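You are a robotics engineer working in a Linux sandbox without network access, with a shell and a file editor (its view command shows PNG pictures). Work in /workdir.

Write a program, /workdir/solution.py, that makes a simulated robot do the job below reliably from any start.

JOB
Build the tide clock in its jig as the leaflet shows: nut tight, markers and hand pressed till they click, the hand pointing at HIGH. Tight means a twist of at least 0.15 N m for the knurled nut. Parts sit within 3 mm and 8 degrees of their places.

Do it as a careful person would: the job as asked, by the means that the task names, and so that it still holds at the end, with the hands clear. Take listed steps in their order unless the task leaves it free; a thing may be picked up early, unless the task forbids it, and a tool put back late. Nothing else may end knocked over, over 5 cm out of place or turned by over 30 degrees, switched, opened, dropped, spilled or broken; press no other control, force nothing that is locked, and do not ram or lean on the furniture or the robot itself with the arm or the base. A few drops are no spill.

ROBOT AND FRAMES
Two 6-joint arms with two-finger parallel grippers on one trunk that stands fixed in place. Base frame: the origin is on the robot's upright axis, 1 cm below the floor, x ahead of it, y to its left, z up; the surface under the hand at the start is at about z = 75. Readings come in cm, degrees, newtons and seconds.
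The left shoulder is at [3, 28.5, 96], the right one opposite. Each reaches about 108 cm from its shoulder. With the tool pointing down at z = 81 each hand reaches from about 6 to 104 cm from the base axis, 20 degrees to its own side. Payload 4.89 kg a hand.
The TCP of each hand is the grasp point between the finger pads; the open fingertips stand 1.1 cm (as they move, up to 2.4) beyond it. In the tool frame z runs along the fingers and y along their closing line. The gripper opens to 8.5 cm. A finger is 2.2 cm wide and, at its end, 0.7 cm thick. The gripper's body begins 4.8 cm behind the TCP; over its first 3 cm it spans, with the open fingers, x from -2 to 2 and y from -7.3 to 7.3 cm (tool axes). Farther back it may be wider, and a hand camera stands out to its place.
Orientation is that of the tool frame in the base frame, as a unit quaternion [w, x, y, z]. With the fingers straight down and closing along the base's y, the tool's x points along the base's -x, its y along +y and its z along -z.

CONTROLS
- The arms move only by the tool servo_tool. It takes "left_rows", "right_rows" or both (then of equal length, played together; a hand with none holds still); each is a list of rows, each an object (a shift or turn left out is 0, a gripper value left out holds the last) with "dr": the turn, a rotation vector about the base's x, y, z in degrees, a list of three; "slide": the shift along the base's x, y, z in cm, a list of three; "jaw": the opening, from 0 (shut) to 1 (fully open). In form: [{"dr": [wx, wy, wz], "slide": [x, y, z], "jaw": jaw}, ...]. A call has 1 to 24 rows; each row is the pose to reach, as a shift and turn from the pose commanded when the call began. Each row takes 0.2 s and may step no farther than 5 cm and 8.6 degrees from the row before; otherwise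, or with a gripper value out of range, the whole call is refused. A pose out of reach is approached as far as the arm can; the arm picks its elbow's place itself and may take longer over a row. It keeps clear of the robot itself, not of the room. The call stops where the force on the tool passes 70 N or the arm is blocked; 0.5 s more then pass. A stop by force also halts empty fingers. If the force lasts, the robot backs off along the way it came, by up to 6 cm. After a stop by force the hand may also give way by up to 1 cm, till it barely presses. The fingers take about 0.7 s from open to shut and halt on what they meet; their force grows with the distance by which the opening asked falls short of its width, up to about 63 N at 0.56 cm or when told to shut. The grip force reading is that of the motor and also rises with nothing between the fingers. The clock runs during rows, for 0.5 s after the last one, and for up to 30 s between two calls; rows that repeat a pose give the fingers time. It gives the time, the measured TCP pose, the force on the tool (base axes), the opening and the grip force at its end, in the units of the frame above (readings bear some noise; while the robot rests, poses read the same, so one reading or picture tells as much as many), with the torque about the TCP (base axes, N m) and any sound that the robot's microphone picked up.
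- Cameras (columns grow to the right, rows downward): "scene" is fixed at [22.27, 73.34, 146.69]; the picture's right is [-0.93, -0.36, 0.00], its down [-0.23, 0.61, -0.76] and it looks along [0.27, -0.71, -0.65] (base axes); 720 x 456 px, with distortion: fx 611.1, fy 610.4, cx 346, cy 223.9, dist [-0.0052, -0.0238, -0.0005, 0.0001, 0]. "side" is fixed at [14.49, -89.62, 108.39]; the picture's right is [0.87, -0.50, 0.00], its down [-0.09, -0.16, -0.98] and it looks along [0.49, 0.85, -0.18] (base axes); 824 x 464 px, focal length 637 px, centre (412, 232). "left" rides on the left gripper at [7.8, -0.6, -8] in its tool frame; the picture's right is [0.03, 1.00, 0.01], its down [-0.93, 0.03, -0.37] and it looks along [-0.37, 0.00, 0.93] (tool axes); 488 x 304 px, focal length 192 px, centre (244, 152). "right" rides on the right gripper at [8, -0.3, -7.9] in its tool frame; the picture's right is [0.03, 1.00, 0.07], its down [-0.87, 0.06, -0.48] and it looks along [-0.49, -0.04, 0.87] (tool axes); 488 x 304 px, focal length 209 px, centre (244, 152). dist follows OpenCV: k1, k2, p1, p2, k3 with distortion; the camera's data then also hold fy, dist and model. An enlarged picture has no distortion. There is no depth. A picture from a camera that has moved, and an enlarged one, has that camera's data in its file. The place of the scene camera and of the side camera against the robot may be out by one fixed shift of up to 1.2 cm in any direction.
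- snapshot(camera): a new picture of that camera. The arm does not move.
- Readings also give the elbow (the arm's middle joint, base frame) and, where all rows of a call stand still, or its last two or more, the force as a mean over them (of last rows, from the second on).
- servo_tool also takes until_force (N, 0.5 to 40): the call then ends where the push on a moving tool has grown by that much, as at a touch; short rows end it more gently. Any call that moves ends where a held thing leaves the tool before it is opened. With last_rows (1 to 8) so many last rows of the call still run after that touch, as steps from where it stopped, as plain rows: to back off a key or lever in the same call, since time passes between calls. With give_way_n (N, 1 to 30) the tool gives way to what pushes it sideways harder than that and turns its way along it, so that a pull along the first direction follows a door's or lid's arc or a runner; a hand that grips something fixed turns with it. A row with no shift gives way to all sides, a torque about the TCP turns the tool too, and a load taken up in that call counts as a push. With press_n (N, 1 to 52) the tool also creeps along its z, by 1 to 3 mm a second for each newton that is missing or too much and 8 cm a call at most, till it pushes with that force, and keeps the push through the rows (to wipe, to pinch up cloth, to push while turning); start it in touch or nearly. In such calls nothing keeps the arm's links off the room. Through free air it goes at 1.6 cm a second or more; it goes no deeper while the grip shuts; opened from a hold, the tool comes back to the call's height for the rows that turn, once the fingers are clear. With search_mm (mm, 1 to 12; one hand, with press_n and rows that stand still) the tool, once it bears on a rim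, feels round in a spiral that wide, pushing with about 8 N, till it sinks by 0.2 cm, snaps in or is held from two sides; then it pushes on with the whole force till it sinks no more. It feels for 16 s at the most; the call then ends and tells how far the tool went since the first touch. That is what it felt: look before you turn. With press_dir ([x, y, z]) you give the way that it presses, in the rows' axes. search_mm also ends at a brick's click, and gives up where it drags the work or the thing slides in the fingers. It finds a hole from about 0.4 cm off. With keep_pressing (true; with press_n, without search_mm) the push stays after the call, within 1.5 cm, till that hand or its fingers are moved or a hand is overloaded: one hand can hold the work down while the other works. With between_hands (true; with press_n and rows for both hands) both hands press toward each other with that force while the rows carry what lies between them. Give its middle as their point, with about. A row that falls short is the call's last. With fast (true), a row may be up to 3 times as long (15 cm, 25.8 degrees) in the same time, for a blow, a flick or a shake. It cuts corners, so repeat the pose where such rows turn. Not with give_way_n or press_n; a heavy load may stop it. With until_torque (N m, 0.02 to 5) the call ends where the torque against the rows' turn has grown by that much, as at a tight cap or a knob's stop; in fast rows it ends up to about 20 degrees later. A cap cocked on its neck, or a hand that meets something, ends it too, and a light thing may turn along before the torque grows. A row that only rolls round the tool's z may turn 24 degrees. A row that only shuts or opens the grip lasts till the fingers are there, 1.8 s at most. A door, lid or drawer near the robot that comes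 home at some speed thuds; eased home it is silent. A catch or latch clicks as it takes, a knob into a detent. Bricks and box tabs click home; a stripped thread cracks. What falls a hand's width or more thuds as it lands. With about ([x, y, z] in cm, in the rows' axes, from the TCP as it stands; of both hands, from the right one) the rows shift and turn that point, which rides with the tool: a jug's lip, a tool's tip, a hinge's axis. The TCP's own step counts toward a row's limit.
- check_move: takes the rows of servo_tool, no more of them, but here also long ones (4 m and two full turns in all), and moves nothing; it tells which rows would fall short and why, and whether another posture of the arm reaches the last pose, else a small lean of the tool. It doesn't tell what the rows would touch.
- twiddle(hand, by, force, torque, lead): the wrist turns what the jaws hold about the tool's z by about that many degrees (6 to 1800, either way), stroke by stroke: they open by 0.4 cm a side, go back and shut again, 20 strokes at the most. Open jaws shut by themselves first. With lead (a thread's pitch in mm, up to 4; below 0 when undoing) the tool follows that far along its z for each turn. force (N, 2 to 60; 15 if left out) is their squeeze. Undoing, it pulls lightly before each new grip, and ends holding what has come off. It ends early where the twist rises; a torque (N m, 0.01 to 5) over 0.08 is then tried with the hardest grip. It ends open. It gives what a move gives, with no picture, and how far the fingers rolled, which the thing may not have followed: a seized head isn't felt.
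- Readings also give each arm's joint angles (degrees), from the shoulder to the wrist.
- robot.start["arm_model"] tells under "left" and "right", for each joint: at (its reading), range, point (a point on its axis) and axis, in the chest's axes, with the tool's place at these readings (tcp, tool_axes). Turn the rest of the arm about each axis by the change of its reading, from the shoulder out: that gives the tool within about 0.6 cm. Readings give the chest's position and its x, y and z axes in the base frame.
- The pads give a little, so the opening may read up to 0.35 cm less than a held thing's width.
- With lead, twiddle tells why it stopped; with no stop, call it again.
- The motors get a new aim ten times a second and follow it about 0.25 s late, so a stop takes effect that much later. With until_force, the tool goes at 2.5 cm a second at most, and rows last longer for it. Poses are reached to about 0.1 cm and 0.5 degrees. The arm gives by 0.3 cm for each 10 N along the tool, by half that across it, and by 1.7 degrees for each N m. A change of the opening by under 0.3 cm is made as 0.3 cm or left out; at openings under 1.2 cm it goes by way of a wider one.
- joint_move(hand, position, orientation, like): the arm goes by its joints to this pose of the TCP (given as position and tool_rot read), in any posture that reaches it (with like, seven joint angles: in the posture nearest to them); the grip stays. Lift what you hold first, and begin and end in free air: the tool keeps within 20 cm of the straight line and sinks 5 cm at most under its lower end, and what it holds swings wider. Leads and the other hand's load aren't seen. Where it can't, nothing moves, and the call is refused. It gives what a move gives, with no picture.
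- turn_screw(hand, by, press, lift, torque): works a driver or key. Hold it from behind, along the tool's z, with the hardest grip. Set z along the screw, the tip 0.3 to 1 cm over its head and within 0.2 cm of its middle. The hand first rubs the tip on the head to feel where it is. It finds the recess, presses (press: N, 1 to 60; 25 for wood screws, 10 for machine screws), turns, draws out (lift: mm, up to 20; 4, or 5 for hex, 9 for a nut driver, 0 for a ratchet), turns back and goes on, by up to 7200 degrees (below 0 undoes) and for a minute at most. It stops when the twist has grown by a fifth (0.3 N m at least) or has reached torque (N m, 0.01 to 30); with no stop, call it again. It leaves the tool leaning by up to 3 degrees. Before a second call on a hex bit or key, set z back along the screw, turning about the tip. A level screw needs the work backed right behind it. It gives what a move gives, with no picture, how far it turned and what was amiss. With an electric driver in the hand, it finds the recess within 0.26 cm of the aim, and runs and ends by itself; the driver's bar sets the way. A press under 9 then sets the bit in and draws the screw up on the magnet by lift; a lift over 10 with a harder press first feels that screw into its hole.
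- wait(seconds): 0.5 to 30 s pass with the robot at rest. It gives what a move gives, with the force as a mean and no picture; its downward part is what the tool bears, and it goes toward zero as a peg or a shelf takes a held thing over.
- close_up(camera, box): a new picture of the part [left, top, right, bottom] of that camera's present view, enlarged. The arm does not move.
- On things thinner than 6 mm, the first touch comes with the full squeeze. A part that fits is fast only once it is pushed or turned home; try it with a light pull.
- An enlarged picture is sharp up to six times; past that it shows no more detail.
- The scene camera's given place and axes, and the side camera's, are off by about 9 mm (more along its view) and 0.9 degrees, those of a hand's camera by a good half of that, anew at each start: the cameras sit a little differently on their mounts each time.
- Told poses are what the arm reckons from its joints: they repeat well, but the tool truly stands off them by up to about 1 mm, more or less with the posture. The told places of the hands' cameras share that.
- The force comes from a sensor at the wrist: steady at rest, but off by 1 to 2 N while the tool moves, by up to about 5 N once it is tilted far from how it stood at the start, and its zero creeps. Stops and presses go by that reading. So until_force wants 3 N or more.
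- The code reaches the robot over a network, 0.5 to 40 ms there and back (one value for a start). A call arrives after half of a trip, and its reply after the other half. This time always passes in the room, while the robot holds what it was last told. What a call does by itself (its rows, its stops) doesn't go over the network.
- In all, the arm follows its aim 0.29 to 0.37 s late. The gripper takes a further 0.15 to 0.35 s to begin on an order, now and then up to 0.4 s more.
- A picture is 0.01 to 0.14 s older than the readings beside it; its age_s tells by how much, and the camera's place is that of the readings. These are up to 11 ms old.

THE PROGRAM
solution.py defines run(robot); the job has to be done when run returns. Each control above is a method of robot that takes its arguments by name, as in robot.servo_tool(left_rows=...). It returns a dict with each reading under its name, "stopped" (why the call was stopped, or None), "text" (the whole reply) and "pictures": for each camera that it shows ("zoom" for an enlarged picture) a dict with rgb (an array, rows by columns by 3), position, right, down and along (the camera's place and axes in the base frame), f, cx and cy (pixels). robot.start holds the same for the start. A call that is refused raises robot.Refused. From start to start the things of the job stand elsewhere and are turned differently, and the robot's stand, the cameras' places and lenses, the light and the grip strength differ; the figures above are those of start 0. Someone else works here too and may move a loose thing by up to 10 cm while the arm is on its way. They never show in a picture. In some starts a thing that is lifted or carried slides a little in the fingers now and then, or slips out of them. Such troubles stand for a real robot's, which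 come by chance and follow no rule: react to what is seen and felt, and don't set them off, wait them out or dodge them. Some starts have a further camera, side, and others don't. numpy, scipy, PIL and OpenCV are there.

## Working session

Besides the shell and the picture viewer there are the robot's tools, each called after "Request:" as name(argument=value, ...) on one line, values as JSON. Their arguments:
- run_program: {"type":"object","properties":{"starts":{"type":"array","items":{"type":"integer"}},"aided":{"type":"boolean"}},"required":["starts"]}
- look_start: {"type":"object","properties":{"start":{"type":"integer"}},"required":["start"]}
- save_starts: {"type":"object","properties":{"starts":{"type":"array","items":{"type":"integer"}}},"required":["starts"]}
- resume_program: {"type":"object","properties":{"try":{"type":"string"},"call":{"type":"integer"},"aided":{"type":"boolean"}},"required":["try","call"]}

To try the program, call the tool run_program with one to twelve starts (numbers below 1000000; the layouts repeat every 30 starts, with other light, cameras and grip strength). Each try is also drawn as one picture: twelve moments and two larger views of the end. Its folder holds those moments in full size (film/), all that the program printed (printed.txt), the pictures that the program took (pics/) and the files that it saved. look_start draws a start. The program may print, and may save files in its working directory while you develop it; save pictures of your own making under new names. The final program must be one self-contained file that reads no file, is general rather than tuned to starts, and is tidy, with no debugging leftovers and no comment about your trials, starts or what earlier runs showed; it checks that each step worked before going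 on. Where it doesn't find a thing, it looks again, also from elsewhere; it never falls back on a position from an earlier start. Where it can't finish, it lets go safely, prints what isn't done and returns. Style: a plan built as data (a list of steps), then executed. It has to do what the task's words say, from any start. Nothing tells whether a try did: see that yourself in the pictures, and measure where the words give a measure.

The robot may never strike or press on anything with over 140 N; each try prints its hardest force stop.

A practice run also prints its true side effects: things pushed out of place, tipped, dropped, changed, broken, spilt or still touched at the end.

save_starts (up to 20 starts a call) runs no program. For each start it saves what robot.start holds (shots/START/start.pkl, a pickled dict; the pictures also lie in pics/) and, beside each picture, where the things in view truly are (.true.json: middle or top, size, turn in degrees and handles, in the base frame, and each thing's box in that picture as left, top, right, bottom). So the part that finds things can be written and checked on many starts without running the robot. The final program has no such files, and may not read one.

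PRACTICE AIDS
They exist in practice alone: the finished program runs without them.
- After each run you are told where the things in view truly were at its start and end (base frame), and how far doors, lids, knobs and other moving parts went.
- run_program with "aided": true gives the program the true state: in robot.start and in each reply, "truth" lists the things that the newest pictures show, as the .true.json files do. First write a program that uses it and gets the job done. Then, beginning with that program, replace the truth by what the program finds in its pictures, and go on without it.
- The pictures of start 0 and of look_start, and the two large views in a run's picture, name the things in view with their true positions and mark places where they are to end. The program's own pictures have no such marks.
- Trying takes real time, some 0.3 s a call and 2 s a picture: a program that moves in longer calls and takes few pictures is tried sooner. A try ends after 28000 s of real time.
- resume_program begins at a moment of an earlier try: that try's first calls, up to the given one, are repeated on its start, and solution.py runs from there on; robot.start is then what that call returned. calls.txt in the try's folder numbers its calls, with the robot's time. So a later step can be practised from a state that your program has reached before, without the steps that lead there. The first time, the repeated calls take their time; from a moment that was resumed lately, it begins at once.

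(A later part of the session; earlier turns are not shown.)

```bash
cd /workdir && ls src dev runs | head -150 && wc -l src/*
```

```text
dev:
a2.py
base0.py
build.sh
core.py
e1.py
e10.py
e2.py
e3.py
e4.py
e5.py
e6.py
e7.py
e8.py
e9.py
ed.py
full.py
g1.py
g10.py
g11.py
g12.py
g13.py
g2.py
g3.py
g4.py
g5.py
g6.py
g7.py
g8.py
g9.py
h1.py
h2.py
h3.py
h4.py
h5.py
h6.py
h7.py
l.sh
m.py
m004.pkl
mont.py
p.py
res.sh
t1.py
trace.py
truths.py
util.py

runs:
003_start0
004_start0
005_start0
005_start1
005_start2
006_start0
007_start0
008_start0
008_start1
009_start0
010_start0
011_start0
012_start0
012_start2
012_start27
013_start0
014_start0
015_start0
016_start0
017_start0
018_start0
019_start31
019_start32
019_start33
019_start34
019_start35
019_start36
020_start31
020_start32
020_start33
020_start34
020_start35
020_start36
021_start37
021_start38
021_start39
021_start40
021_start41
021_start61
021_start65
021_start66

src:
00_head.py
10_geom.py
15_shapes.py
20_view.py
30_find.py
35_parts.py
40_arm.py
45_bench.py
50_survey.py
60_handle.py
65_dial.py
70_job.py
80_run.py
    22 src/00_head.py
   116 src/10_geom.py
    71 src/15_shapes.py
   252 src/20_view.py
   203 src/30_find.py
   172 src/35_parts.py
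   217 src/40_arm.py
   173 src/45_bench.py
   291 src/50_survey.py
   302 src/60_handle.py
   142 src/65_dial.py
   180 src/70_job.py
    15 src/80_run.py
  2156 total
```

```bash
cd /workdir && cat src/00_head.py src/10_geom.py src/15_shapes.py src/20_view.py
```

```text
"""Builds the tide clock in its jig, as the leaflet on the bench shows."""

import collections
import functools
import itertools

import cv2
import numpy as np
from numpy.linalg import norm
from scipy import ndimage
from scipy.optimize import least_squares
from scipy.spatial.transform import Rotation


class Setback(Exception):
    """A step did not work out; it may be tried again."""


class NoWay(Setback):
    """An arm cannot get where it is wanted; it has not moved."""


# ---------------------------------------------------------------- geometry

X, Y, Z = np.eye(3)
DOWN = np.diag([-1.0, 1.0, -1.0])


def unit(v):
    v = np.asarray(v, float)
    return v / np.maximum(np.linalg.norm(v, axis=-1, keepdims=True), 1e-12)


def turn(vector):
    """The rotation matrix of a rotation vector in degrees."""
    return cv2.Rodrigues(np.radians(np.asarray(vector, float)))[0]


def turn_between(a, b):
    """The rotation vector, in degrees, that takes orientation a to b."""
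    return Rotation.from_matrix(b @ a.T).as_rotvec(degrees=True)


def swing(a, b):
    """The least rotation that takes direction a to direction b."""
    axis = np.cross(a, b)
    if norm(axis) < 1e-9:
        axis = np.cross(a, [0.6, 0.8, 0.01])
    return turn(unit(axis) * angle_between(a, b))


def angle_between(a, b):
    return np.degrees(np.arctan2(norm(np.cross(a, b)), np.dot(a, b)))


def heading(v):
    return np.degrees(np.arctan2(v[1], v[0]))


def wrap(angle):
    return (angle + 180.0) % 360.0 - 180.0


def tool(yaw=0.0, pitch=0.0):
    """Fingers down; a positive pitch raises the camera's side of the hand."""
    return turn(Z * yaw) @ turn(Y * pitch) @ DOWN


def ring(radius, z=0.0, n=36, centre=(0.0, 0.0)):
    a = np.arange(n) * 2 * np.pi / n
    return np.c_[centre[0] + radius * np.cos(a), centre[1] + radius * np.sin(a), np.full(n, z)]


def lathe(*profile):
    return np.vstack([ring(r, z, 48) for r, z in profile])


def box(xs, ys, zs):
    return np.array(list(itertools.product(xs, ys, zs)), float)


class Pose:
    """Place, orientation and size factor of a thing."""

    def __init__(self, p, R=None, s=1.0):
        self.p = np.array(p, float)
        self.R = np.eye(3) if R is None else np.array(R, float)
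        self.s = float(s)

    def world(self, local):
        return self.p + self.s * np.asarray(local, float) @ self.R.T

    def local(self, world):
        return (np.asarray(world, float) - self.p) @ self.R / self.s

    def nudged(self, d):
        """Shifted by d[:3], turned by d[3:6] and grown by the share d[6]."""
        return Pose(self.p + d[:3], turn(d[3:6]) @ self.R, self.s * (1 + d[6]))

    def shifted(self, d):
        return Pose(self.p + d, self.R, self.s)

    def spun(self, angle):
        return Pose(self.p, self.R @ turn(Z * angle), self.s)

    def turned_about(self, local, R):
        """The pose with this orientation in which one of the thing's points stays put."""
        return Pose(self.world(local) - self.s * R @ local, R, self.s)

    def towards(self, other, share):
        return Pose(self.p + share * (other.p - self.p), turn(share * turn_between(self.R, other.R)) @ self.R, self.s)

    def carrying(self, held):
        """The pose of a thing that has the pose `held` in this frame."""
        return Pose(self.p + self.R @ held.p, self.R @ held.R, held.s)

    def holding(self, thing):
        """The pose of a thing in this frame."""
        return Pose(self.R.T @ (thing.p - self.p), self.R.T @ thing.R, thing.s)

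    def holder(self, held):
        """The frame in which this pose reads as `held`."""
        R = self.R @ held.R.T
        return Pose(self.p - R @ held.p, R)

    @property
    def axis(self):
        return self.R[:, 2]

    @property
    def yaw(self):
        return heading(self.R[:, 0])

    @property
    def tilt(self):
        return angle_between(self.axis, Z)


# ---------------------------------------------------------------- the kit's shapes
# In cm at size factor 1. The x axis points to HIGH, the z axis up.

DIAL_HALF, DIAL_THICK, DIAL_RING, HOLE = 9.0, 1.2, 6.9, 0.445      # from the middle of its face
HOURS = ring(DIAL_RING, 0.0, 12) * [1, -1, 1]                       # clockwise from HIGH
DIAL_HOLES = np.vstack([HOURS, np.zeros(3)])
DIAL_BODY = box((-DIAL_HALF, DIAL_HALF), (-DIAL_HALF, DIAL_HALF), (-DIAL_THICK, 0))
PEDESTAL = lathe((7.5, -6), (7.5, -DIAL_THICK))

JIG_HALF, JIG_THICK = 10.84, 1.15                                   # from the middle of its board's top
POCKET_INNER, POCKET_OUTER, POCKET_HEIGHT, POCKET_GAP = 2.9, 3.79, 0.57, 1.1
JIG_BOARD = box((-JIG_HALF, JIG_HALF), (-JIG_HALF, JIG_HALF), (-JIG_THICK, 0))
JIG_SCREWS = box((-9.81, 9.81), (-9.81, 9.81), (0,))
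JIG_POSTS = box((-7.2, 7.2), (-7.2, 7.2), (0,))
JIG_PINS = np.vstack([box((-9.5, 9.5), (-6.83, 6.83), (0,)), box((-6.83, 6.83), (-9.5, 9.5), (0,))])
JIG_FITTINGS = ([box((-POCKET_OUTER, POCKET_OUTER), (-POCKET_OUTER, POCKET_OUTER), (0, POCKET_HEIGHT))]
                + [lathe((0.85, 0), (0.85, 1.6)) + post for post in JIG_POSTS]
                + [lathe((0.42, 0), (0.42, 2.9)) + pin for pin in JIG_PINS])

RACK_DEEP, RACK_WIDE, RACK_THICK = 6.8, 8.8, 1.6                    # from the middle of its block's top
TRAY_END, TRAY_TOP = -12.5, -1.2
RACK_HOLES = box((-4.6, 0, 4.6), (-6.6, -2.2, 2.2, 6.6), (0,))
WASHER_POST = np.array([-10.0, 6.2, -0.2])
RACK_BLOCK = box((-RACK_DEEP, RACK_DEEP), (-RACK_WIDE, RACK_WIDE), (-RACK_THICK, 0))
TRAY = box((TRAY_END, 0), (-RACK_WIDE, RACK_WIDE), (-RACK_THICK, TRAY_TOP))
PEG = [lathe((0.6, -1), (0.6, 0)) + WASHER_POST, lathe((0.3, 0), (0.3, 0.5)) + WASHER_POST]

CASE_HALF, CASE_HEIGHT, THREAD_TOP, SPINDLE_TOP = 2.8, 1.6, 3.9, 4.87  # from the middle of its foot
CASE = box((-CASE_HALF, CASE_HALF), (-CASE_HALF, CASE_HALF), (0, CASE_HEIGHT))
HANGER = box((CASE_HALF, 5.2), (-0.9, 0.9), (0.2, 0.35))
THREAD = lathe((0.4, CASE_HEIGHT), (0.4, THREAD_TOP - 0.17), (0.28, THREAD_TOP))
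SPINDLE = lathe((0.2, THREAD_TOP), (0.2, SPINDLE_TOP - 0.06), (0.14, SPINDLE_TOP))

WASHER_RADIUS, WASHER_THICK = 1.01, 0.18
WASHER = lathe((WASHER_RADIUS, 0), (WASHER_RADIUS, WASHER_THICK))
NUT_RADIUS, NUT_THICK = 1.1, 0.8
NUT = lathe((NUT_RADIUS - 0.05, 0), (NUT_RADIUS, 0.07), (NUT_RADIUS, NUT_THICK - 0.07), (NUT_RADIUS - 0.05, NUT_THICK))

HEAD_RADIUS, HEAD_HEIGHT, STEM_RADIUS, STEM_LENGTH = 0.85, 1.4, 0.4, 0.95  # from under its head
HEAD = lathe((HEAD_RADIUS, 0), (HEAD_RADIUS, 0.87), (0.7, 1.24), (0.31, HEAD_HEIGHT))
STEM = lathe((STEM_RADIUS, 0), (STEM_RADIUS, 0.09 - STEM_LENGTH), (0.31, -STEM_LENGTH))

HUB_RADIUS, HUB_HEIGHT = 0.7, 1.37                                  # from the middle of its hub's foot
HUB = lathe((HUB_RADIUS, 0), (HUB_RADIUS, 1.12), (0.41, 1.3), (0.05, HUB_HEIGHT))
POINTER = np.vstack([box((0.5,), (-0.38, 0.38), (0, 0.2)), box((5.3,), (-0.12, 0.12), (0, 0.2))])
TAIL = np.vstack([box((-0.5,), (-0.34, 0.34), (0, 0.2)), box((-1.8,), (-0.48, 0.48), (0, 0.2))])

BODIES = {"movement": [CASE, HANGER, THREAD, SPINDLE], "dial": [DIAL_BODY], "washer": [WASHER],
          "nut": [NUT], "marker": [HEAD, STEM], "hand": [HUB, POINTER, TAIL]}
MIDDLES = {"movement": Z * 0.8, "washer": Z * 0.1, "nut": Z * 0.45, "marker": Z * 0.6, "hand": Z * 0.6}
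LUMP = lathe((1.1, -1), (1.1, 1))                                   # a loose thing not yet made out

TOLD_TABLE = 75.0
TOP = box((20, 200), (-200, 200), (-50, 0))
TRUNK = box((-20, 15), (-56, 56), (80, 96))
KEEP_OUT = [box((36, 90), (-150, 150), (-5, 120)),                  # from the jig: the wall
            box((-40, 40), (-150, -56), (-5, 18))]                  # and the neighbour's work
NEIGHBOURS_EASEL = np.array([10.0, -68.0, -1.0])
SCRAP_HEIGHT = 2.4

LEAFLET_LEAN = 60.0                                                 # from the middle of its foot, x up the sheet
EASEL = box((0, 31), (-21.2, 21.2), (-12, 0))
SHEET = np.array([[0.8, -21, 0], [30.8, -21, 0], [30.8, 21, 0], [0.8, 21, 0]])
PLAN_MIDDLE, PLAN_HALF, PLAN_RING = np.array([5.3, -12.6, 0]), 3.43, 2.2   # its view from above
ICONS = [box((18.15,), right + np.array([0, 2.75, 5.5]), (0,)) for right in (1.0, -9.1, -19.1)]  # of the marker steps

TINTS = {"blue marker": (-0.45, 0.68), "aqua marker": (-0.58, 0.02), "green marker": (-0.78, -0.58),
         "white marker": (0.0, 0.0), "brown marker": (0.6, -0.65), "washer": (0.0, 0.05), "nut": (0.3, -1.0),
         "hand": (1.2, -0.1), "stem": (0.2, -0.55)}


# ---------------------------------------------------------------- pictures


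class View:
    """A picture with its camera; `mount` corrects its told place and axes, `white` is its tint of grey."""

    def __init__(self, picture, mount=None, white=0.0):
        self.rgb = np.asarray(picture["rgb"], np.float32)
        self.told = Pose(picture["position"], Rotation.from_matrix(
            np.array([picture["right"], picture["down"], picture["along"]]).T).as_matrix())
        self.f = float(picture["f"])
        self.centre = np.array([picture["cx"], picture["cy"]], float) - 0.5
        self.size = np.array(self.rgb.shape[1::-1])
        self.mount, self.white = np.zeros(6) if mount is None else mount, white
        self.hidden = np.zeros(self.rgb.shape[:2], np.uint8)
        self.smooth = cv2.GaussianBlur(self.rgb, (0, 0), 0.8)

    @property
    def camera(self):
        return self.told.carrying(Pose(self.mount[:3], turn(self.mount[3:])))

    def hues(self):
        """The picture with its colours stressed over its shading."""
        logs = np.log(self.smooth + 10.0)
        return 80.0 * (logs - 0.5 * logs.mean(-1, keepdims=True))

    def darkness(self):
        return -self.smooth.mean(-1)

    def reduced(self, factor):
        """The same view with fewer pixels."""
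        size = self.size // factor
        rgb, hidden = (cv2.resize(image[:size[1] * factor, :size[0] * factor], size, interpolation=cv2.INTER_AREA)
                       for image in (self.rgb, self.hidden))
        cx, cy = (self.centre + 0.5) / factor
        view = View(dict(zip(("right", "down", "along"), self.told.R.T), position=self.told.p,
                         rgb=rgb, f=self.f / factor, cx=cx, cy=cy), self.mount, self.white)
        view.hidden = hidden
        return view

    def project(self, points):
        c = self.camera.local(points)
        return self.centre + self.f * c[..., :2] / np.maximum(c[..., 2:], 0.5)

    def rays(self, uv):
        d = (np.asarray(uv, float) - self.centre) / self.f
        return unit(np.concatenate([d, np.ones_like(d[..., :1])], -1) @ self.camera.R.T)

    def on_plane(self, uv, point, normal=Z):
        eye, rays = self.camera.p, self.rays(uv)
        return eye + rays * (np.dot(point - eye, normal) / (rays @ normal))[..., None]

    def pixels_per_cm(self, point):
        return self.f / max(self.camera.local(point)[2], 1.0)

    def hide(self, points, margin=2):
        """Marks what the convex body with these corners covers."""
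        hull = cv2.convexHull(np.clip(self.project(points), -2e4, 2e4).round().astype(np.int32))
        cv2.fillConvexPoly(self.hidden, hull, 1)
        cv2.polylines(self.hidden, [hull], True, 1, 2 * margin + 1)

    def shows(self, uv):
        inside = ((uv > 1) & (uv < self.size - 2)).all(-1)
        ij = np.clip(np.nan_to_num(uv), 0, self.size - 1).round().astype(int)
        return inside & (self.hidden[ij[..., 1], ij[..., 0]] == 0)

    def sample(self, uv, image=None):
        image = self.smooth if image is None else image
        grid = np.asarray(uv, np.float32).reshape(-1, uv.shape[-2], 2)
        out = cv2.remap(image, grid, None, cv2.INTER_LINEAR, borderMode=cv2.BORDER_REPLICATE)
        return out.reshape(uv.shape[:-1] + image.shape[2:])

    def flat(self, frame, xs, ys):
        """The picture laid onto the x-y plane of a frame (rows along x), and where it is valid."""
        grid = np.stack(np.broadcast_arrays(xs[:, None], ys[None, :], 0.0), -1)
        uv = self.project(frame.world(grid))
        return self.sample(uv), self.shows(uv)

    def edges(self, uv, normals, reach, image=None):
        """The distance along each normal to the strongest colour edge, and its strength.

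        With a one-channel image, only a fall of its value along the normal counts.
        """
        steps = np.arange(-reach - 2, reach + 2.1, 0.5)
        line = uv[:, None] + steps[None, :, None] * normals[:, None]
        along = (normals[:, ::-1] * [1, -1])[:, None]
        values = sum(self.sample(line + k * along, image) for k in (-1.5, 0, 1.5)) / 3
        fall = contrast(values[:, :-4] - values[:, 4:])
        steps = steps[2:-2]
        best = (fall * np.exp(-0.4 * (steps / reach) ** 2))[:, 1:-1].argmax(1) + 1
        rows = np.arange(len(uv))
        before, peak, after = (fall[rows, best + k] for k in (-1, 0, 1))
        shift = np.clip(0.25 * (after - before) / np.maximum(2 * peak - before - after, 1e-6), -0.5, 0.5)
        offset = steps[best] + shift
        found = self.shows(uv + offset[:, None] * normals) & (np.abs(offset) <= reach)
        return offset, np.maximum(peak, 0) * found


def path_edge(view, pose, corners, spacing=5.0, closed=True):
    """Points along a line of a thing, with the picture's normals.

    For a loop that runs anticlockwise as the camera sees it, they point outward.
    """
    a = np.asarray(corners, float)
    b = np.roll(a, -1, 0)
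    if not closed:
        a, b = a[:-1], b[:-1]
    run = view.project(pose.world(b)) - view.project(pose.world(a))
    length = np.r_[0, np.cumsum(norm(run, axis=1))]
    count = int(np.clip(length[-1] / spacing, 12 if closed else 3, 240))
    at = (np.arange(count) + 0.5) * length[-1] / count
    k = np.clip(np.searchsorted(length, at) - 1, 0, len(a) - 1)
    share = ((at - length[k]) / np.maximum(length[k + 1] - length[k], 1e-9))[:, None]
    return a[k] + share * (b[k] - a[k]), unit(run[k][:, ::-1] * [-1, 1])


def hull_of(view, pose, body):
    """The corners of a convex body that make up its outline in the picture."""
    uv = view.project(pose.world(body)).astype(np.float32)
    return body[cv2.convexHull(uv, clockwise=True, returnPoints=False)[:, 0]]


def depth_in(view, pose, body, uv):
    """How many pixels inside the outline of a convex body these pixels lie."""
    a = view.project(pose.world(hull_of(view, pose, body)))
    normals = unit((np.roll(a, -1, 0) - a)[:, ::-1] * [-1, 1])
    return ((a * normals).sum(1) - uv @ normals.T).min(-1)


def silhouette(view, pose, bodies, spacing=4.0):
    """The outer outline of several convex bodies, as a list of edges."""
    edges = []
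    for body in bodies:
        local, normals = path_edge(view, pose, hull_of(view, pose, body), spacing)
        uv = view.project(pose.world(local))
        keep = np.ones(len(uv), bool)
        for other in bodies:
            if other is not body:
                keep &= depth_in(view, pose, other, uv) < -1.5
        edges.append((local[keep], normals[keep]))
    return edges


def settle(residual, spread, start=None, rounds=4):
    """Robust least squares; `spread` is each unknown's prior deviation (0: fixed)."""
    spread = np.asarray(spread, float)
    free = np.flatnonzero(spread)
    x = np.zeros(len(spread)) if start is None else start.copy()
    for _ in range(rounds):
        r = residual(x)
        J = np.stack([(residual(x + 1e-4 * np.eye(len(x))[i]) - r) * 1e4 for i in free], 1)
        w = 1 / (1 + r ** 2) ** 1.5
        prior = 1 / spread[free] ** 2
        x[free] -= np.linalg.solve(J.T @ (J * w[:, None]) + np.diag(prior), J.T @ (w * r) + prior * x[free])
    return x


def fit(views, pose, outline, spread, reaches=(8, 4, 2, 2), layer="smooth"):
    """Draws a thing's outline onto the edges in the pictures.

    `spread` bounds the seven changes of Pose.nudged. Returns the pose and the
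    share of the visible outline that lies on an edge.
    """
    x, share = np.zeros(7), 0.0
    for reach in reaches:
        now, matches, total = pose.nudged(x), [], 0
        for view in views:
            local, normals = (np.vstack(part) for part in zip(*outline(view, now)))
            uv = view.project(now.world(local))
            seen = view.shows(uv)
            if not seen.any():
                continue
            local, normals, uv = local[seen], normals[seen], uv[seen]
            offset, strength = view.edges(uv, normals, reach, getattr(view, layer))
            ok = strength > 4.5
            total += len(ok)
            matches.append((view, local[ok], normals[ok], (uv + offset[:, None] * normals)[ok]))
        if sum(len(m[1]) for m in matches) < 8:
            return now, 0.0

        def misses(d, matches=matches):
            moved = pose.nudged(d)
            return np.concatenate([((v.project(moved.world(local)) - to) * n).sum(1) for v, local, n, to in matches])

        tolerance = max(1.0, reach / 2)
        x = settle(lambda d: misses(d) / tolerance, spread, x, 3)
        share = (np.abs(misses(x)) < max(1.2, 0.04 * views[0].pixels_per_cm(pose.p))).sum() / total
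    return pose.nudged(x), share


def snap(view, pose, outline, reach, layer="smooth"):
    """Slides a thing level, by up to `reach` cm, to where its outline meets the most edges."""
    local, normals = (np.vstack(part) for part in zip(*outline(view, pose)))
    uv = view.project(pose.world(local))
    keep = np.flatnonzero(view.shows(uv))
    if len(keep) < 8:
        return pose, 0.0
    keep = keep[::1 + len(keep) // 160]
    best, pixels = np.zeros(2), reach * view.pixels_per_cm(pose.p)
    stride = max(1.0, pixels / 20)
    for span, step in ((pixels, stride), (stride, 0.75)):
        steps = np.arange(-(span // step), span // step + 1) * step
        shifts = best + box(steps, steps, (0,))[:, :2]
        score = edginess(view, uv[keep] + shifts[:, None], normals[keep] * max(1.0, 0.7 * step), layer)
        best = shifts[score.argmax()]
    return Pose(view.on_plane(view.project(pose.p) + best, pose.p), pose.R, pose.s), score.max()


def edginess(view, uv, across, layer):
    """How strongly the colour changes across each row of outline pixels."""
    image = getattr(view, layer)
    return np.sqrt(np.clip(contrast(view.sample(uv - across, image) - view.sample(uv + across, image)), 0, 60)).mean(1)


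def evidence(views, pose, outline, layer):
    """How well the whole outline is borne out by the pictures."""
    scores = []
    for view in views:
        local, normals = (np.vstack(part) for part in zip(*outline(view, pose)))
        uv = view.project(pose.world(local))
        seen = view.shows(uv)
        scores.append(edginess(view, uv[None, seen], 1.2 * normals[seen], layer)[0] if seen.any() else 0.0)
    return np.mean(scores)


def meeting_point(views, points):
    """Where the lines from the cameras through these points come closest."""
    rays = [unit(point - view.camera.p) for view, point in zip(views, points)]
    across = [1.001 * np.eye(3) - np.outer(ray, ray) for ray in rays]
    return np.linalg.solve(sum(across), sum(a @ point for a, point in zip(across, points)))


def contrast(fall):
    """The strength of colour differences; one-channel differences keep their sign."""
    if fall.ndim < 3:
        return fall
    grey = fall.mean(-1, keepdims=True)
    return np.sqrt(grey[..., 0] ** 2 + 3 * ((fall - grey) ** 2).sum(-1))


def tint(rgb):
    """The logarithms of red and of blue over green."""
    logs = np.log(np.asarray(rgb, np.float32) + 4.0)
    return logs[..., [0, 2]] - logs[..., [1]]


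def square(half, z=0.0):
    return np.array([[-half, -half, z], [half, -half, z], [half, half, z], [-half, half, z]])
```

```bash
cd /workdir && cat src/30_find.py src/35_parts.py
```

```text
# ---------------------------------------------------------------- finding the large things

BENCH_X, BENCH_Y = (15.0, 108.0), (-66.0, 66.0)


def dial_outline(view, pose):
    return [path_edge(view, pose, ring(HOLE, -0.08, 24, hole), 3.0) for hole in DIAL_HOLES]


def face_outline(view, pose):
    return dial_outline(view, pose) + silhouette(view, pose, [DIAL_BODY], 4.0)


def jig_outline(view, pose):
    edges = silhouette(view, pose, [JIG_BOARD], 5.0)
    edges += [path_edge(view, pose, ring(0.385, 0.0, 24, screw), 3.0) for screw in JIG_SCREWS]
    for half in (POCKET_INNER, POCKET_OUTER):
        wall = np.vstack([[half, POCKET_GAP, POCKET_HEIGHT], np.roll(square(half, POCKET_HEIGHT), 2, 0),
                          [half, -POCKET_GAP, POCKET_HEIGHT]])
        edges.append(path_edge(view, pose, wall, 5.0, closed=False))
    return edges


def rack_outline(view, pose):
    block = square(1.0) * [RACK_DEEP, RACK_WIDE, 0]
    tray = [[x, y, TRAY_TOP] for x, y in ((-RACK_DEEP - 1, RACK_WIDE), (TRAY_END, RACK_WIDE),
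                                          (TRAY_END, -RACK_WIDE), (-RACK_DEEP - 1, -RACK_WIDE))]
    return [path_edge(view, pose, block), path_edge(view, pose, tray, closed=False)]


def plan_outline(view, pose):
    return [path_edge(view, pose, square(PLAN_HALF) + PLAN_MIDDLE, 2.0)]


def leaflet_outline(view, pose):
    return [path_edge(view, pose, SHEET[::-1], 6.0)] + plan_outline(view, pose)


def dark_spots(view, z):
    """The places of round dark spots of a hole's size on a level at this height."""
    xs, ys = np.arange(*BENCH_X, 0.12), np.arange(*BENCH_Y, 0.12)
    image, valid = view.flat(Pose(Z * z), xs, ys)
    grey = image.mean(-1)
    around = cv2.morphologyEx(grey, cv2.MORPH_CLOSE, cv2.getStructuringElement(cv2.MORPH_ELLIPSE, (15, 15)))
    _, _, stats, centres = cv2.connectedComponentsWithStats(((grey < 0.68 * around) & valid).astype(np.uint8))
    wide, high, area = stats[:, 2], stats[:, 3], stats[:, 4]
    ok = (area > 10) & (area < 100) & (area > 0.55 * wide * high) & (np.abs(np.log(wide / high)) < 0.6)
    return np.c_[xs[0] + 0.12 * centres[ok, 1], ys[0] + 0.12 * centres[ok, 0], np.full(ok.sum(), z)]


def spot_dial(views, z):
    """The dial's rough pose from its ring of holes, but for its turn by whole hours."""
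    spots = np.vstack([dark_spots(view, z) for view in views])
    flat = spots[:, 0] + 1j * spots[:, 1]
    hours = np.exp(1j * np.arange(12) * np.pi / 6)
    most, found = 6.5, None
    for centre in flat:
        near = flat[np.abs(np.abs(flat - centre) / DIAL_RING - 1) < 0.2] - centre
        for arm in near:
            score = np.exp(-(np.abs(arm * hours[:, None] - near).min(1) / 0.5) ** 2).sum()
            if score > most:
                most = score
                found = Pose([centre.real, centre.imag, z], turn(Z * np.angle(arm, True)), abs(arm) / DIAL_RING)
    return found


def seen_colours(views, points):
    """The colour of each point, relative to the points' median brightness in the same picture."""
    total, count = np.zeros((len(points), 3)), np.zeros(len(points))
    for view in views:
        uv = view.project(points)
        shown = view.shows(uv)
        if shown.sum() > 0.1 * len(points):
            colours = view.sample(uv)[shown]
            total[shown] += colours / np.median(colours)
            count[shown] += 1
    return np.where(count[:, None] > 0, total / np.maximum(count, 1)[:, None], np.nan)


def orient_dial(views, dial):
    """Turns the dial by whole hours till its corners and the bars printed beside HIGH agree."""
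    across = np.r_[np.linspace(5.9, 8.0, 8), -np.linspace(5.9, 8.0, 8)]
    bars, blank = box((7.2, 8.1), across, (0,)), box((6.3, -6.3, -7.2, -8.1), across, (0,))
    trials = [dial.spun(30 * k) for k in range(12)]
    points = np.vstack([trial.world(np.vstack([bars, blank])) for trial in trials] + [dial.world(ring(2.5, 0, 1500))])
    red = seen_colours(views, points)[:-1500, 0].reshape(12, -1)
    dark = np.nan_to_num(np.clip(np.abs(np.log(red + 1e-3)) / 0.4, 0, 1), nan=0.5)
    scores = dark[:, :len(bars)].mean(1) - 2 * dark[:, len(bars):].mean(1)
    return trials[scores.argmax()], scores.max()


def fit_dial_face(views, dial):
    """The dial's pose near a guess, however it leans, and the share of its outline that is seen."""
    middle = meeting_point(views, [snap(view, dial, face_outline, 1.6)[0].p for view in views])
    fits = []
    for lean in np.vstack([np.zeros(3), ring(7, 0, 6), ring(15, 0, 12)]):
        guess = Pose(middle, turn(lean) @ dial.R, dial.s)
        fits.append(fit(views, guess, face_outline, (1, 1, 0.5, 3, 3, 4, 0), (8, 6, 4, 2, 2)))
        if fits[-1][1] > 0.65:
            break
    return max(fits, key=lambda found: found[1])


def best_rectangles(inside, outside, cell, halves, yaws, count=3):
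    """The best (score, row, column, yaw) of rectangles that hold `inside` and are ringed by `outside`."""
    n = int((np.hypot(*halves) + 2.5) / cell)
    grid = np.stack(np.mgrid[-n:n + 1, -n:n + 1], -1) * cell
    scores = []
    for yaw in yaws:
        beyond = (np.abs(grid @ turn(Z * yaw)[:2, :2]) - halves).max(-1)
        core = (beyond < 0) * (1.0 + 3.0 * (beyond > -1.5))
        rim = 1.0 * ((beyond > 0) & (beyond < 1.5))
        scores.append(sum(cv2.filter2D(image.astype(np.float32), -1, kernel / kernel.sum(),
                                       borderType=cv2.BORDER_CONSTANT)
                          for image, kernel in ((inside, core), (outside, rim))))
    top, which = np.max(scores, 0), np.argmax(scores, 0)
    found = []
    for _ in range(count):
        i, j = np.unravel_index(top.argmax(), top.shape)
        found.append((top[i, j], i, j, yaws[which[i, j]]))
        cv2.circle(top, (int(j), int(i)), int(min(halves) / cell), -9.0, -1)
    return found


def bench_tint(image, valid):
    """The tint of the green bench top: the commonest greenish one."""
    tints = tint(image[valid])
    counts, reds, blues = np.histogram2d(tints[:, 0], tints[:, 1], 40, [[-0.9, -0.08], [-0.7, 0.15]])
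    i, j = np.unravel_index(ndimage.gaussian_filter(counts, 1.5, mode="constant").argmax(), counts.shape)
    return np.array([reds[i:i + 2].mean(), blues[j:j + 2].mean()])


def spot_slabs(view, z, halves, wooden):
    """Rough poses of wooden or else black rectangles of this size on the bench, the likeliest first."""
    cell = 0.3
    xs, ys = np.arange(*BENCH_X, cell), np.arange(*BENCH_Y, cell)
    image, valid = view.flat(Pose(Z * z), xs, ys)
    off, grey = tint(image) - bench_tint(image, valid), image.mean(-1)
    green = ramp(norm(off, axis=-1), 0.24, 0.14) * valid
    if wooden:
        alike = ramp(off[..., 0] - off[..., 1], 0.3, 0.45) * (off[..., 0] < 1.0) * valid
    else:
        alike = (1 - green) * ramp(grey / np.average(grey, weights=green + 1e-9), 1.3, 0.9) * valid
        alike *= ramp(norm(tint(image) - view.white, axis=-1), 0.45, 0.3)
    yaws = np.arange(0, 90 if halves[0] == halves[1] else 180, 3)
    found = best_rectangles(alike - green, 0.5 * (green - alike), cell, np.array(halves), yaws)
    return [Pose([xs[i], ys[j], z], turn(Z * yaw)) for score, i, j, yaw in found if score > 0.6]


def spot_scrap_tray(view, table):
    """The red scrap tray's pose and body, or None."""
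    cell = 0.3
    xs, ys = np.arange(*BENCH_X, cell), np.arange(BENCH_Y[0] - 20, 0.0, cell)
    image, valid = view.flat(Pose(Z * (table + 0.7 * SCRAP_HEIGHT)), xs, ys)
    red = ((tint(image) - view.white) @ [1.0, 0.6] > 0.55) & valid
    red = cv2.morphologyEx(red.astype(np.uint8), cv2.MORPH_OPEN, np.ones((6, 6), np.uint8))
    patch = max(cv2.findContours(red.T.copy(), cv2.RETR_EXTERNAL, cv2.CHAIN_APPROX_NONE)[0], key=len, default=None)
    if patch is None or cv2.contourArea(patch) * cell ** 2 < 30:
        return None
    (i, j), sides, yaw = cv2.minAreaRect(patch)
    deep, wide = np.array(sides) * cell / 2 + 0.6
    return (Pose([xs[0] + cell * i, ys[0] + cell * j, table], turn(Z * yaw)),
            box((-deep, deep), (-wide, wide), (0, SCRAP_HEIGHT)))


def ramp(value, zero, one):
    return np.clip((value - zero) / (one - zero), 0, 1)


def quarter_turns(pose):
    return [pose.spun(angle) for angle in (0, 90, 180, 270)]


def locate(views, guesses, outline, reach, layer="smooth"):
    """The best fit of an upright thing from several guesses, and the share of its outline that is seen."""
    fits = [fit(views, snap(views[0], guess, outline, reach, layer)[0], outline,
                (2, 2, 1, 0, 0, 8, 0.004), (12, 6, 3, 2, 2), layer) for guess in guesses]
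    return max(fits, key=lambda found: evidence(views, found[0], outline, layer))


def solve_mount(sightings, dial, felt=None):
    """Corrects a hand camera's mount, in place, from its views of the dial; returns the dial's pose.

    Each sighting is a view with the holes it shows and their pixels. Every view may
    be off by a small shift of its own, as the arm's reckoning is. `felt` is a point of
    the dial's face that the fingers have touched.
    """
    mount = sightings[0][0].mount

    def misses(x):
        mount[:] = x[:6]
        pose = dial.nudged(x[6:13])
        seen = [(view.project(pose.world(holes) + shift) - uv).ravel()
                for (view, holes, uv), shift in zip(sightings, x[13:].reshape(-1, 3))]
        return np.concatenate(seen + [[0.0 if felt is None else 30 * pose.local(felt)[2]]])

    spread = np.r_[0.5, 0.5, 1.2, 0.5, 0.5, 0.5, 3, 3, 3, 0.1, 0.1, 5, 0.1, np.full(3 * len(sightings), 0.04)]
    start = np.r_[mount, np.zeros(len(spread) - 6)]
    x = least_squares(lambda x: np.r_[misses(x) / 0.4, x / spread], start, x_scale=spread).x
    misses(x)
    return dial.nudged(x[6:13]), np.abs(x[13:]).max()


# ---------------------------------------------------------------- finding the small parts


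class Spot:
    """Something small on the bench; it has a name once it has been made out."""

    def __init__(self, p, shade, strength, name=None):
        self.p, self.tint, self.strength = p, shade, strength
        self.name, self.seat, self.vain_looks = name, None, 0

    def doubt(self, name):
        """How unlikely it is to be the part of this name; a marker may show by its stem alone."""
        if self.name:
            return -1.0 if self.name == name else np.inf
        off = unlikeness(self.tint, name)
        if "marker" in name:
            off = min(off, 0.9 + unlikeness(self.tint, "stem"))
        return off + 8 * max(0.0, 0.36 - self.strength) + 0.7 * self.vain_looks


class Part:
    """A part of the kit; while it is held, `grip` is its pose in the tool's frame."""

    def __init__(self, kind, pose, colour=None):
        self.kind, self.pose, self.colour = kind, pose, colour
        self.grip, self.seated, self.fitted = None, False, False

    @property
    def name(self):
        return " ".join(filter(None, (self.colour, self.kind)))

    @property
    def middle(self):
        return self.pose.world(MIDDLES[self.kind])


def marker_outline(view, pose):
    head, stem = silhouette(view, pose, [HEAD, STEM], 3.0)
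    if pose.local(view.camera.p)[2] < 0:
        stem = path_edge(view, pose, hull_of(view, pose, STEM), 3.0)
    return [head, stem]


def head_outline(view, pose):
    return silhouette(view, pose, [HEAD], 3.0)


def nut_outline(view, pose):
    top = NUT_THICK - 0.03 if pose.local(view.camera.p)[2] > 0 else 0.03
    return silhouette(view, pose, [NUT], 9.0) + [path_edge(view, pose, ring(radius, top), 3.0)
                                                 for radius in (HOLE - 0.02, NUT_RADIUS - 0.02)]


def washer_outline(view, pose):
    return [path_edge(view, pose, ring(radius, WASHER_THICK - 0.03), 3.0) for radius in (HOLE, WASHER_RADIUS)]


def hand_outline(view, pose):
    return silhouette(view, pose, BODIES["hand"], 3.0)


def movement_outline(view, pose):
    return silhouette(view, pose, [CASE, HANGER, THREAD])[:2] + silhouette(view, pose, [THREAD, SPINDLE])


OUTLINES = {"marker": marker_outline, "nut": nut_outline, "washer": washer_outline, "hand": hand_outline,
            "movement": movement_outline}


def fit_part(views, kind, pose, spread, reaches, outline=None):
    """Metal parts show best by their brightness, the others by their hue."""
    layer = "smooth" if kind in ("nut", "washer") else "hues"
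    return fit(views, pose, outline or OUTLINES[kind], spread, reaches, layer)


def disc_mean(image, radius):
    disc = cv2.getStructuringElement(cv2.MORPH_ELLIPSE, (2 * radius + 1, 2 * radius + 1))
    return cv2.filter2D(image, -1, disc / disc.sum())


def spots_in(view, middle, half):
    """The patches of a small part's size that differ from their surroundings, on the level of a point."""
    cell = 0.1
    steps = np.arange(-half - 2.0, half + 2.0, cell)
    image, valid = view.flat(Pose(middle), steps, steps)
    core, fine = (np.dstack([tint(mean) - view.white, 0.3 * np.log(mean.mean(-1) + 4)]).astype(np.float32)
                  for mean in (disc_mean(image, 7), disc_mean(image, 2)))
    around = ring(15, 0, 12)[:, :2].round().astype(int)
    gaps = [norm(core - np.roll(fine, shift, (0, 1)), axis=-1) for shift in around]
    rough = cv2.GaussianBlur(np.sort(gaps, 0)[1:5].mean(0), (0, 0), 2.5)
    inner = ndimage.minimum_filter(valid, 21) & (np.abs(steps) < half) & (np.abs(steps) < half)[:, None]
    nearby = np.argwhere(np.ones((13, 13))) - 6
    spots = []
    peaks = (rough == ndimage.maximum_filter(rough, 15)) & (rough > 0.1)
    peaks[len(steps) // 2, len(steps) // 2] = True
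    for peak in np.argwhere(peaks & inner):
        centres = (peak + nearby)[:, None, ::-1]
        outside = view.sample(centres + around, fine)
        inside = np.array([view.sample(centres + ring(radius, 0, 8)[:, :2], fine) for radius in (4.2, 7.2)])
        gaps = np.sort(norm(inside[:, :, :, None] - outside[:, None], axis=-1), -1)[..., 1:5].mean(-1)
        strength = np.sort(gaps, -1)[..., :3].mean(-1)
        which, best = np.unravel_index(strength.argmax(), strength.shape)
        if strength.max() > 0.14:
            weights = np.maximum(strength[which] - 0.85 * strength.max(), 0)
            place = steps[0] + cell * (peak + np.average(nearby, 0, weights))
            spots.append(Spot(middle + [*place, 0], np.median(inside[which, best, :, :2], 0), strength.max()))
    return [spot for spot in spots if not any(same_spot(spot, other) and other.strength > spot.strength for other in spots)]


def same_spot(one, other, within=1.3):
    return norm((one.p - other.p)[:2]) < within and norm(one.tint - other.tint) < 0.25 + 0.45 * norm(one.tint)


def unlikeness(shade, name):
    """How far a tint is from that of a part; strong colours vary more, and mostly in depth."""
    usual = np.array(TINTS[name])
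    off = shade - usual
    deeper = off @ unit(usual)
    return norm(off - (0.6 if deeper > 0 else 0.2) * deeper * unit(usual)) / (0.17 + 0.2 * norm(usual))


def marker_colour(shade):
    return min((name for name in TINTS if "marker" in name), key=lambda name: unlikeness(shade, name)).split()[0]


def tint_at(view, points):
    return tint(view.sample(view.project(points)).mean(0)) - view.white


def postures(kind, view, middle):
    """The ways in which a part may be lying."""
    if kind == "hand":
        ways = ring(1.0, 0.0, 180)
        shades = [tint_at(view, middle - 0.4 * Z + np.linspace(2.2, 4.6, 12)[:, None] * way) for way in ways]
        yaw = heading(ways[np.argmax([shade @ [1.0, 0.3] for shade in shades])])
        return [turn(Z * yaw) @ turn(X * roll) for roll in range(0, 360, 45)]
    tilts = {"marker": (0, 65, 90, 120, 180), "nut": (0, 90), "washer": (0,)}[kind]
    return [turn(Z * yaw) @ turn(Y * tilt) for tilt in tilts for yaw in range(0, 360, 30 if tilt % 180 else 360)]


def head_colour(view, pose):
    uv = view.project(pose.world(ring(0.6, 0.6, 16)))
    if pose.local(view.camera.p)[2] < 0:
        uv = uv[np.argsort(depth_in(view, pose, STEM, uv))[:8]]
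    return marker_colour(tint(view.sample(uv).mean(0)) - view.white)


def make_out(views, spot, scale):
    """The small part that a spot turns out to be in close views, or None."""
    sightings = [min((seen for seen in spots_in(view, spot.p, 1.8) if same_spot(spot, seen, 2.5)), default=spot,
                     key=lambda seen: norm(seen.p - spot.p) - 3 * seen.strength) for view in views]
    middle = meeting_point(views, [seen.p for seen in sightings])
    shade = np.mean([seen.tint for seen in sightings], 0)
    coarse = [view.reduced(max(1, round(view.pixels_per_cm(middle) / 20))) for view in views]
    spread, fits = (0.3, 0.3, 0.3, 15, 15, 15, 0), []
    for piece in {name.split()[-1] for name in TINTS if unlikeness(shade, name) < 2.0}:
        kind, anchor = ("marker", -Z * STEM_LENGTH / 2) if piece == "stem" else (piece, MIDDLES[piece])
        for R in postures(kind, views[0], middle):
            pose, share = fit_part(coarse, kind, Pose(middle - scale * R @ anchor, R, scale), spread, (5, 3, 2))
            fits.append((evidence(coarse, pose, OUTLINES[kind], "hues") * share ** 0.5, kind, pose))
    if not fits:
        return None
    _, kind, pose = max(fits, key=lambda found: found[0])
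    pose, share = fit_part(views, kind, pose, spread, (5, 3, 2))
    rest = 90 * round(pose.tilt / 90)
    if abs(pose.tilt - rest) < 9:
        R = turn(unit(np.cross(Z, pose.axis)) * (rest - pose.tilt)) @ pose.R
        pose, share = fit_part(views, kind, pose.turned_about(MIDDLES[kind], R), (0.2, 0.2, 0.2, 0, 0, 5, 0), (4, 3, 3))
    note("made out", kind, pose, share, shade)
    return Part(kind, pose, head_colour(views[0], pose) if kind == "marker" else None) if share > 0.5 else None
```

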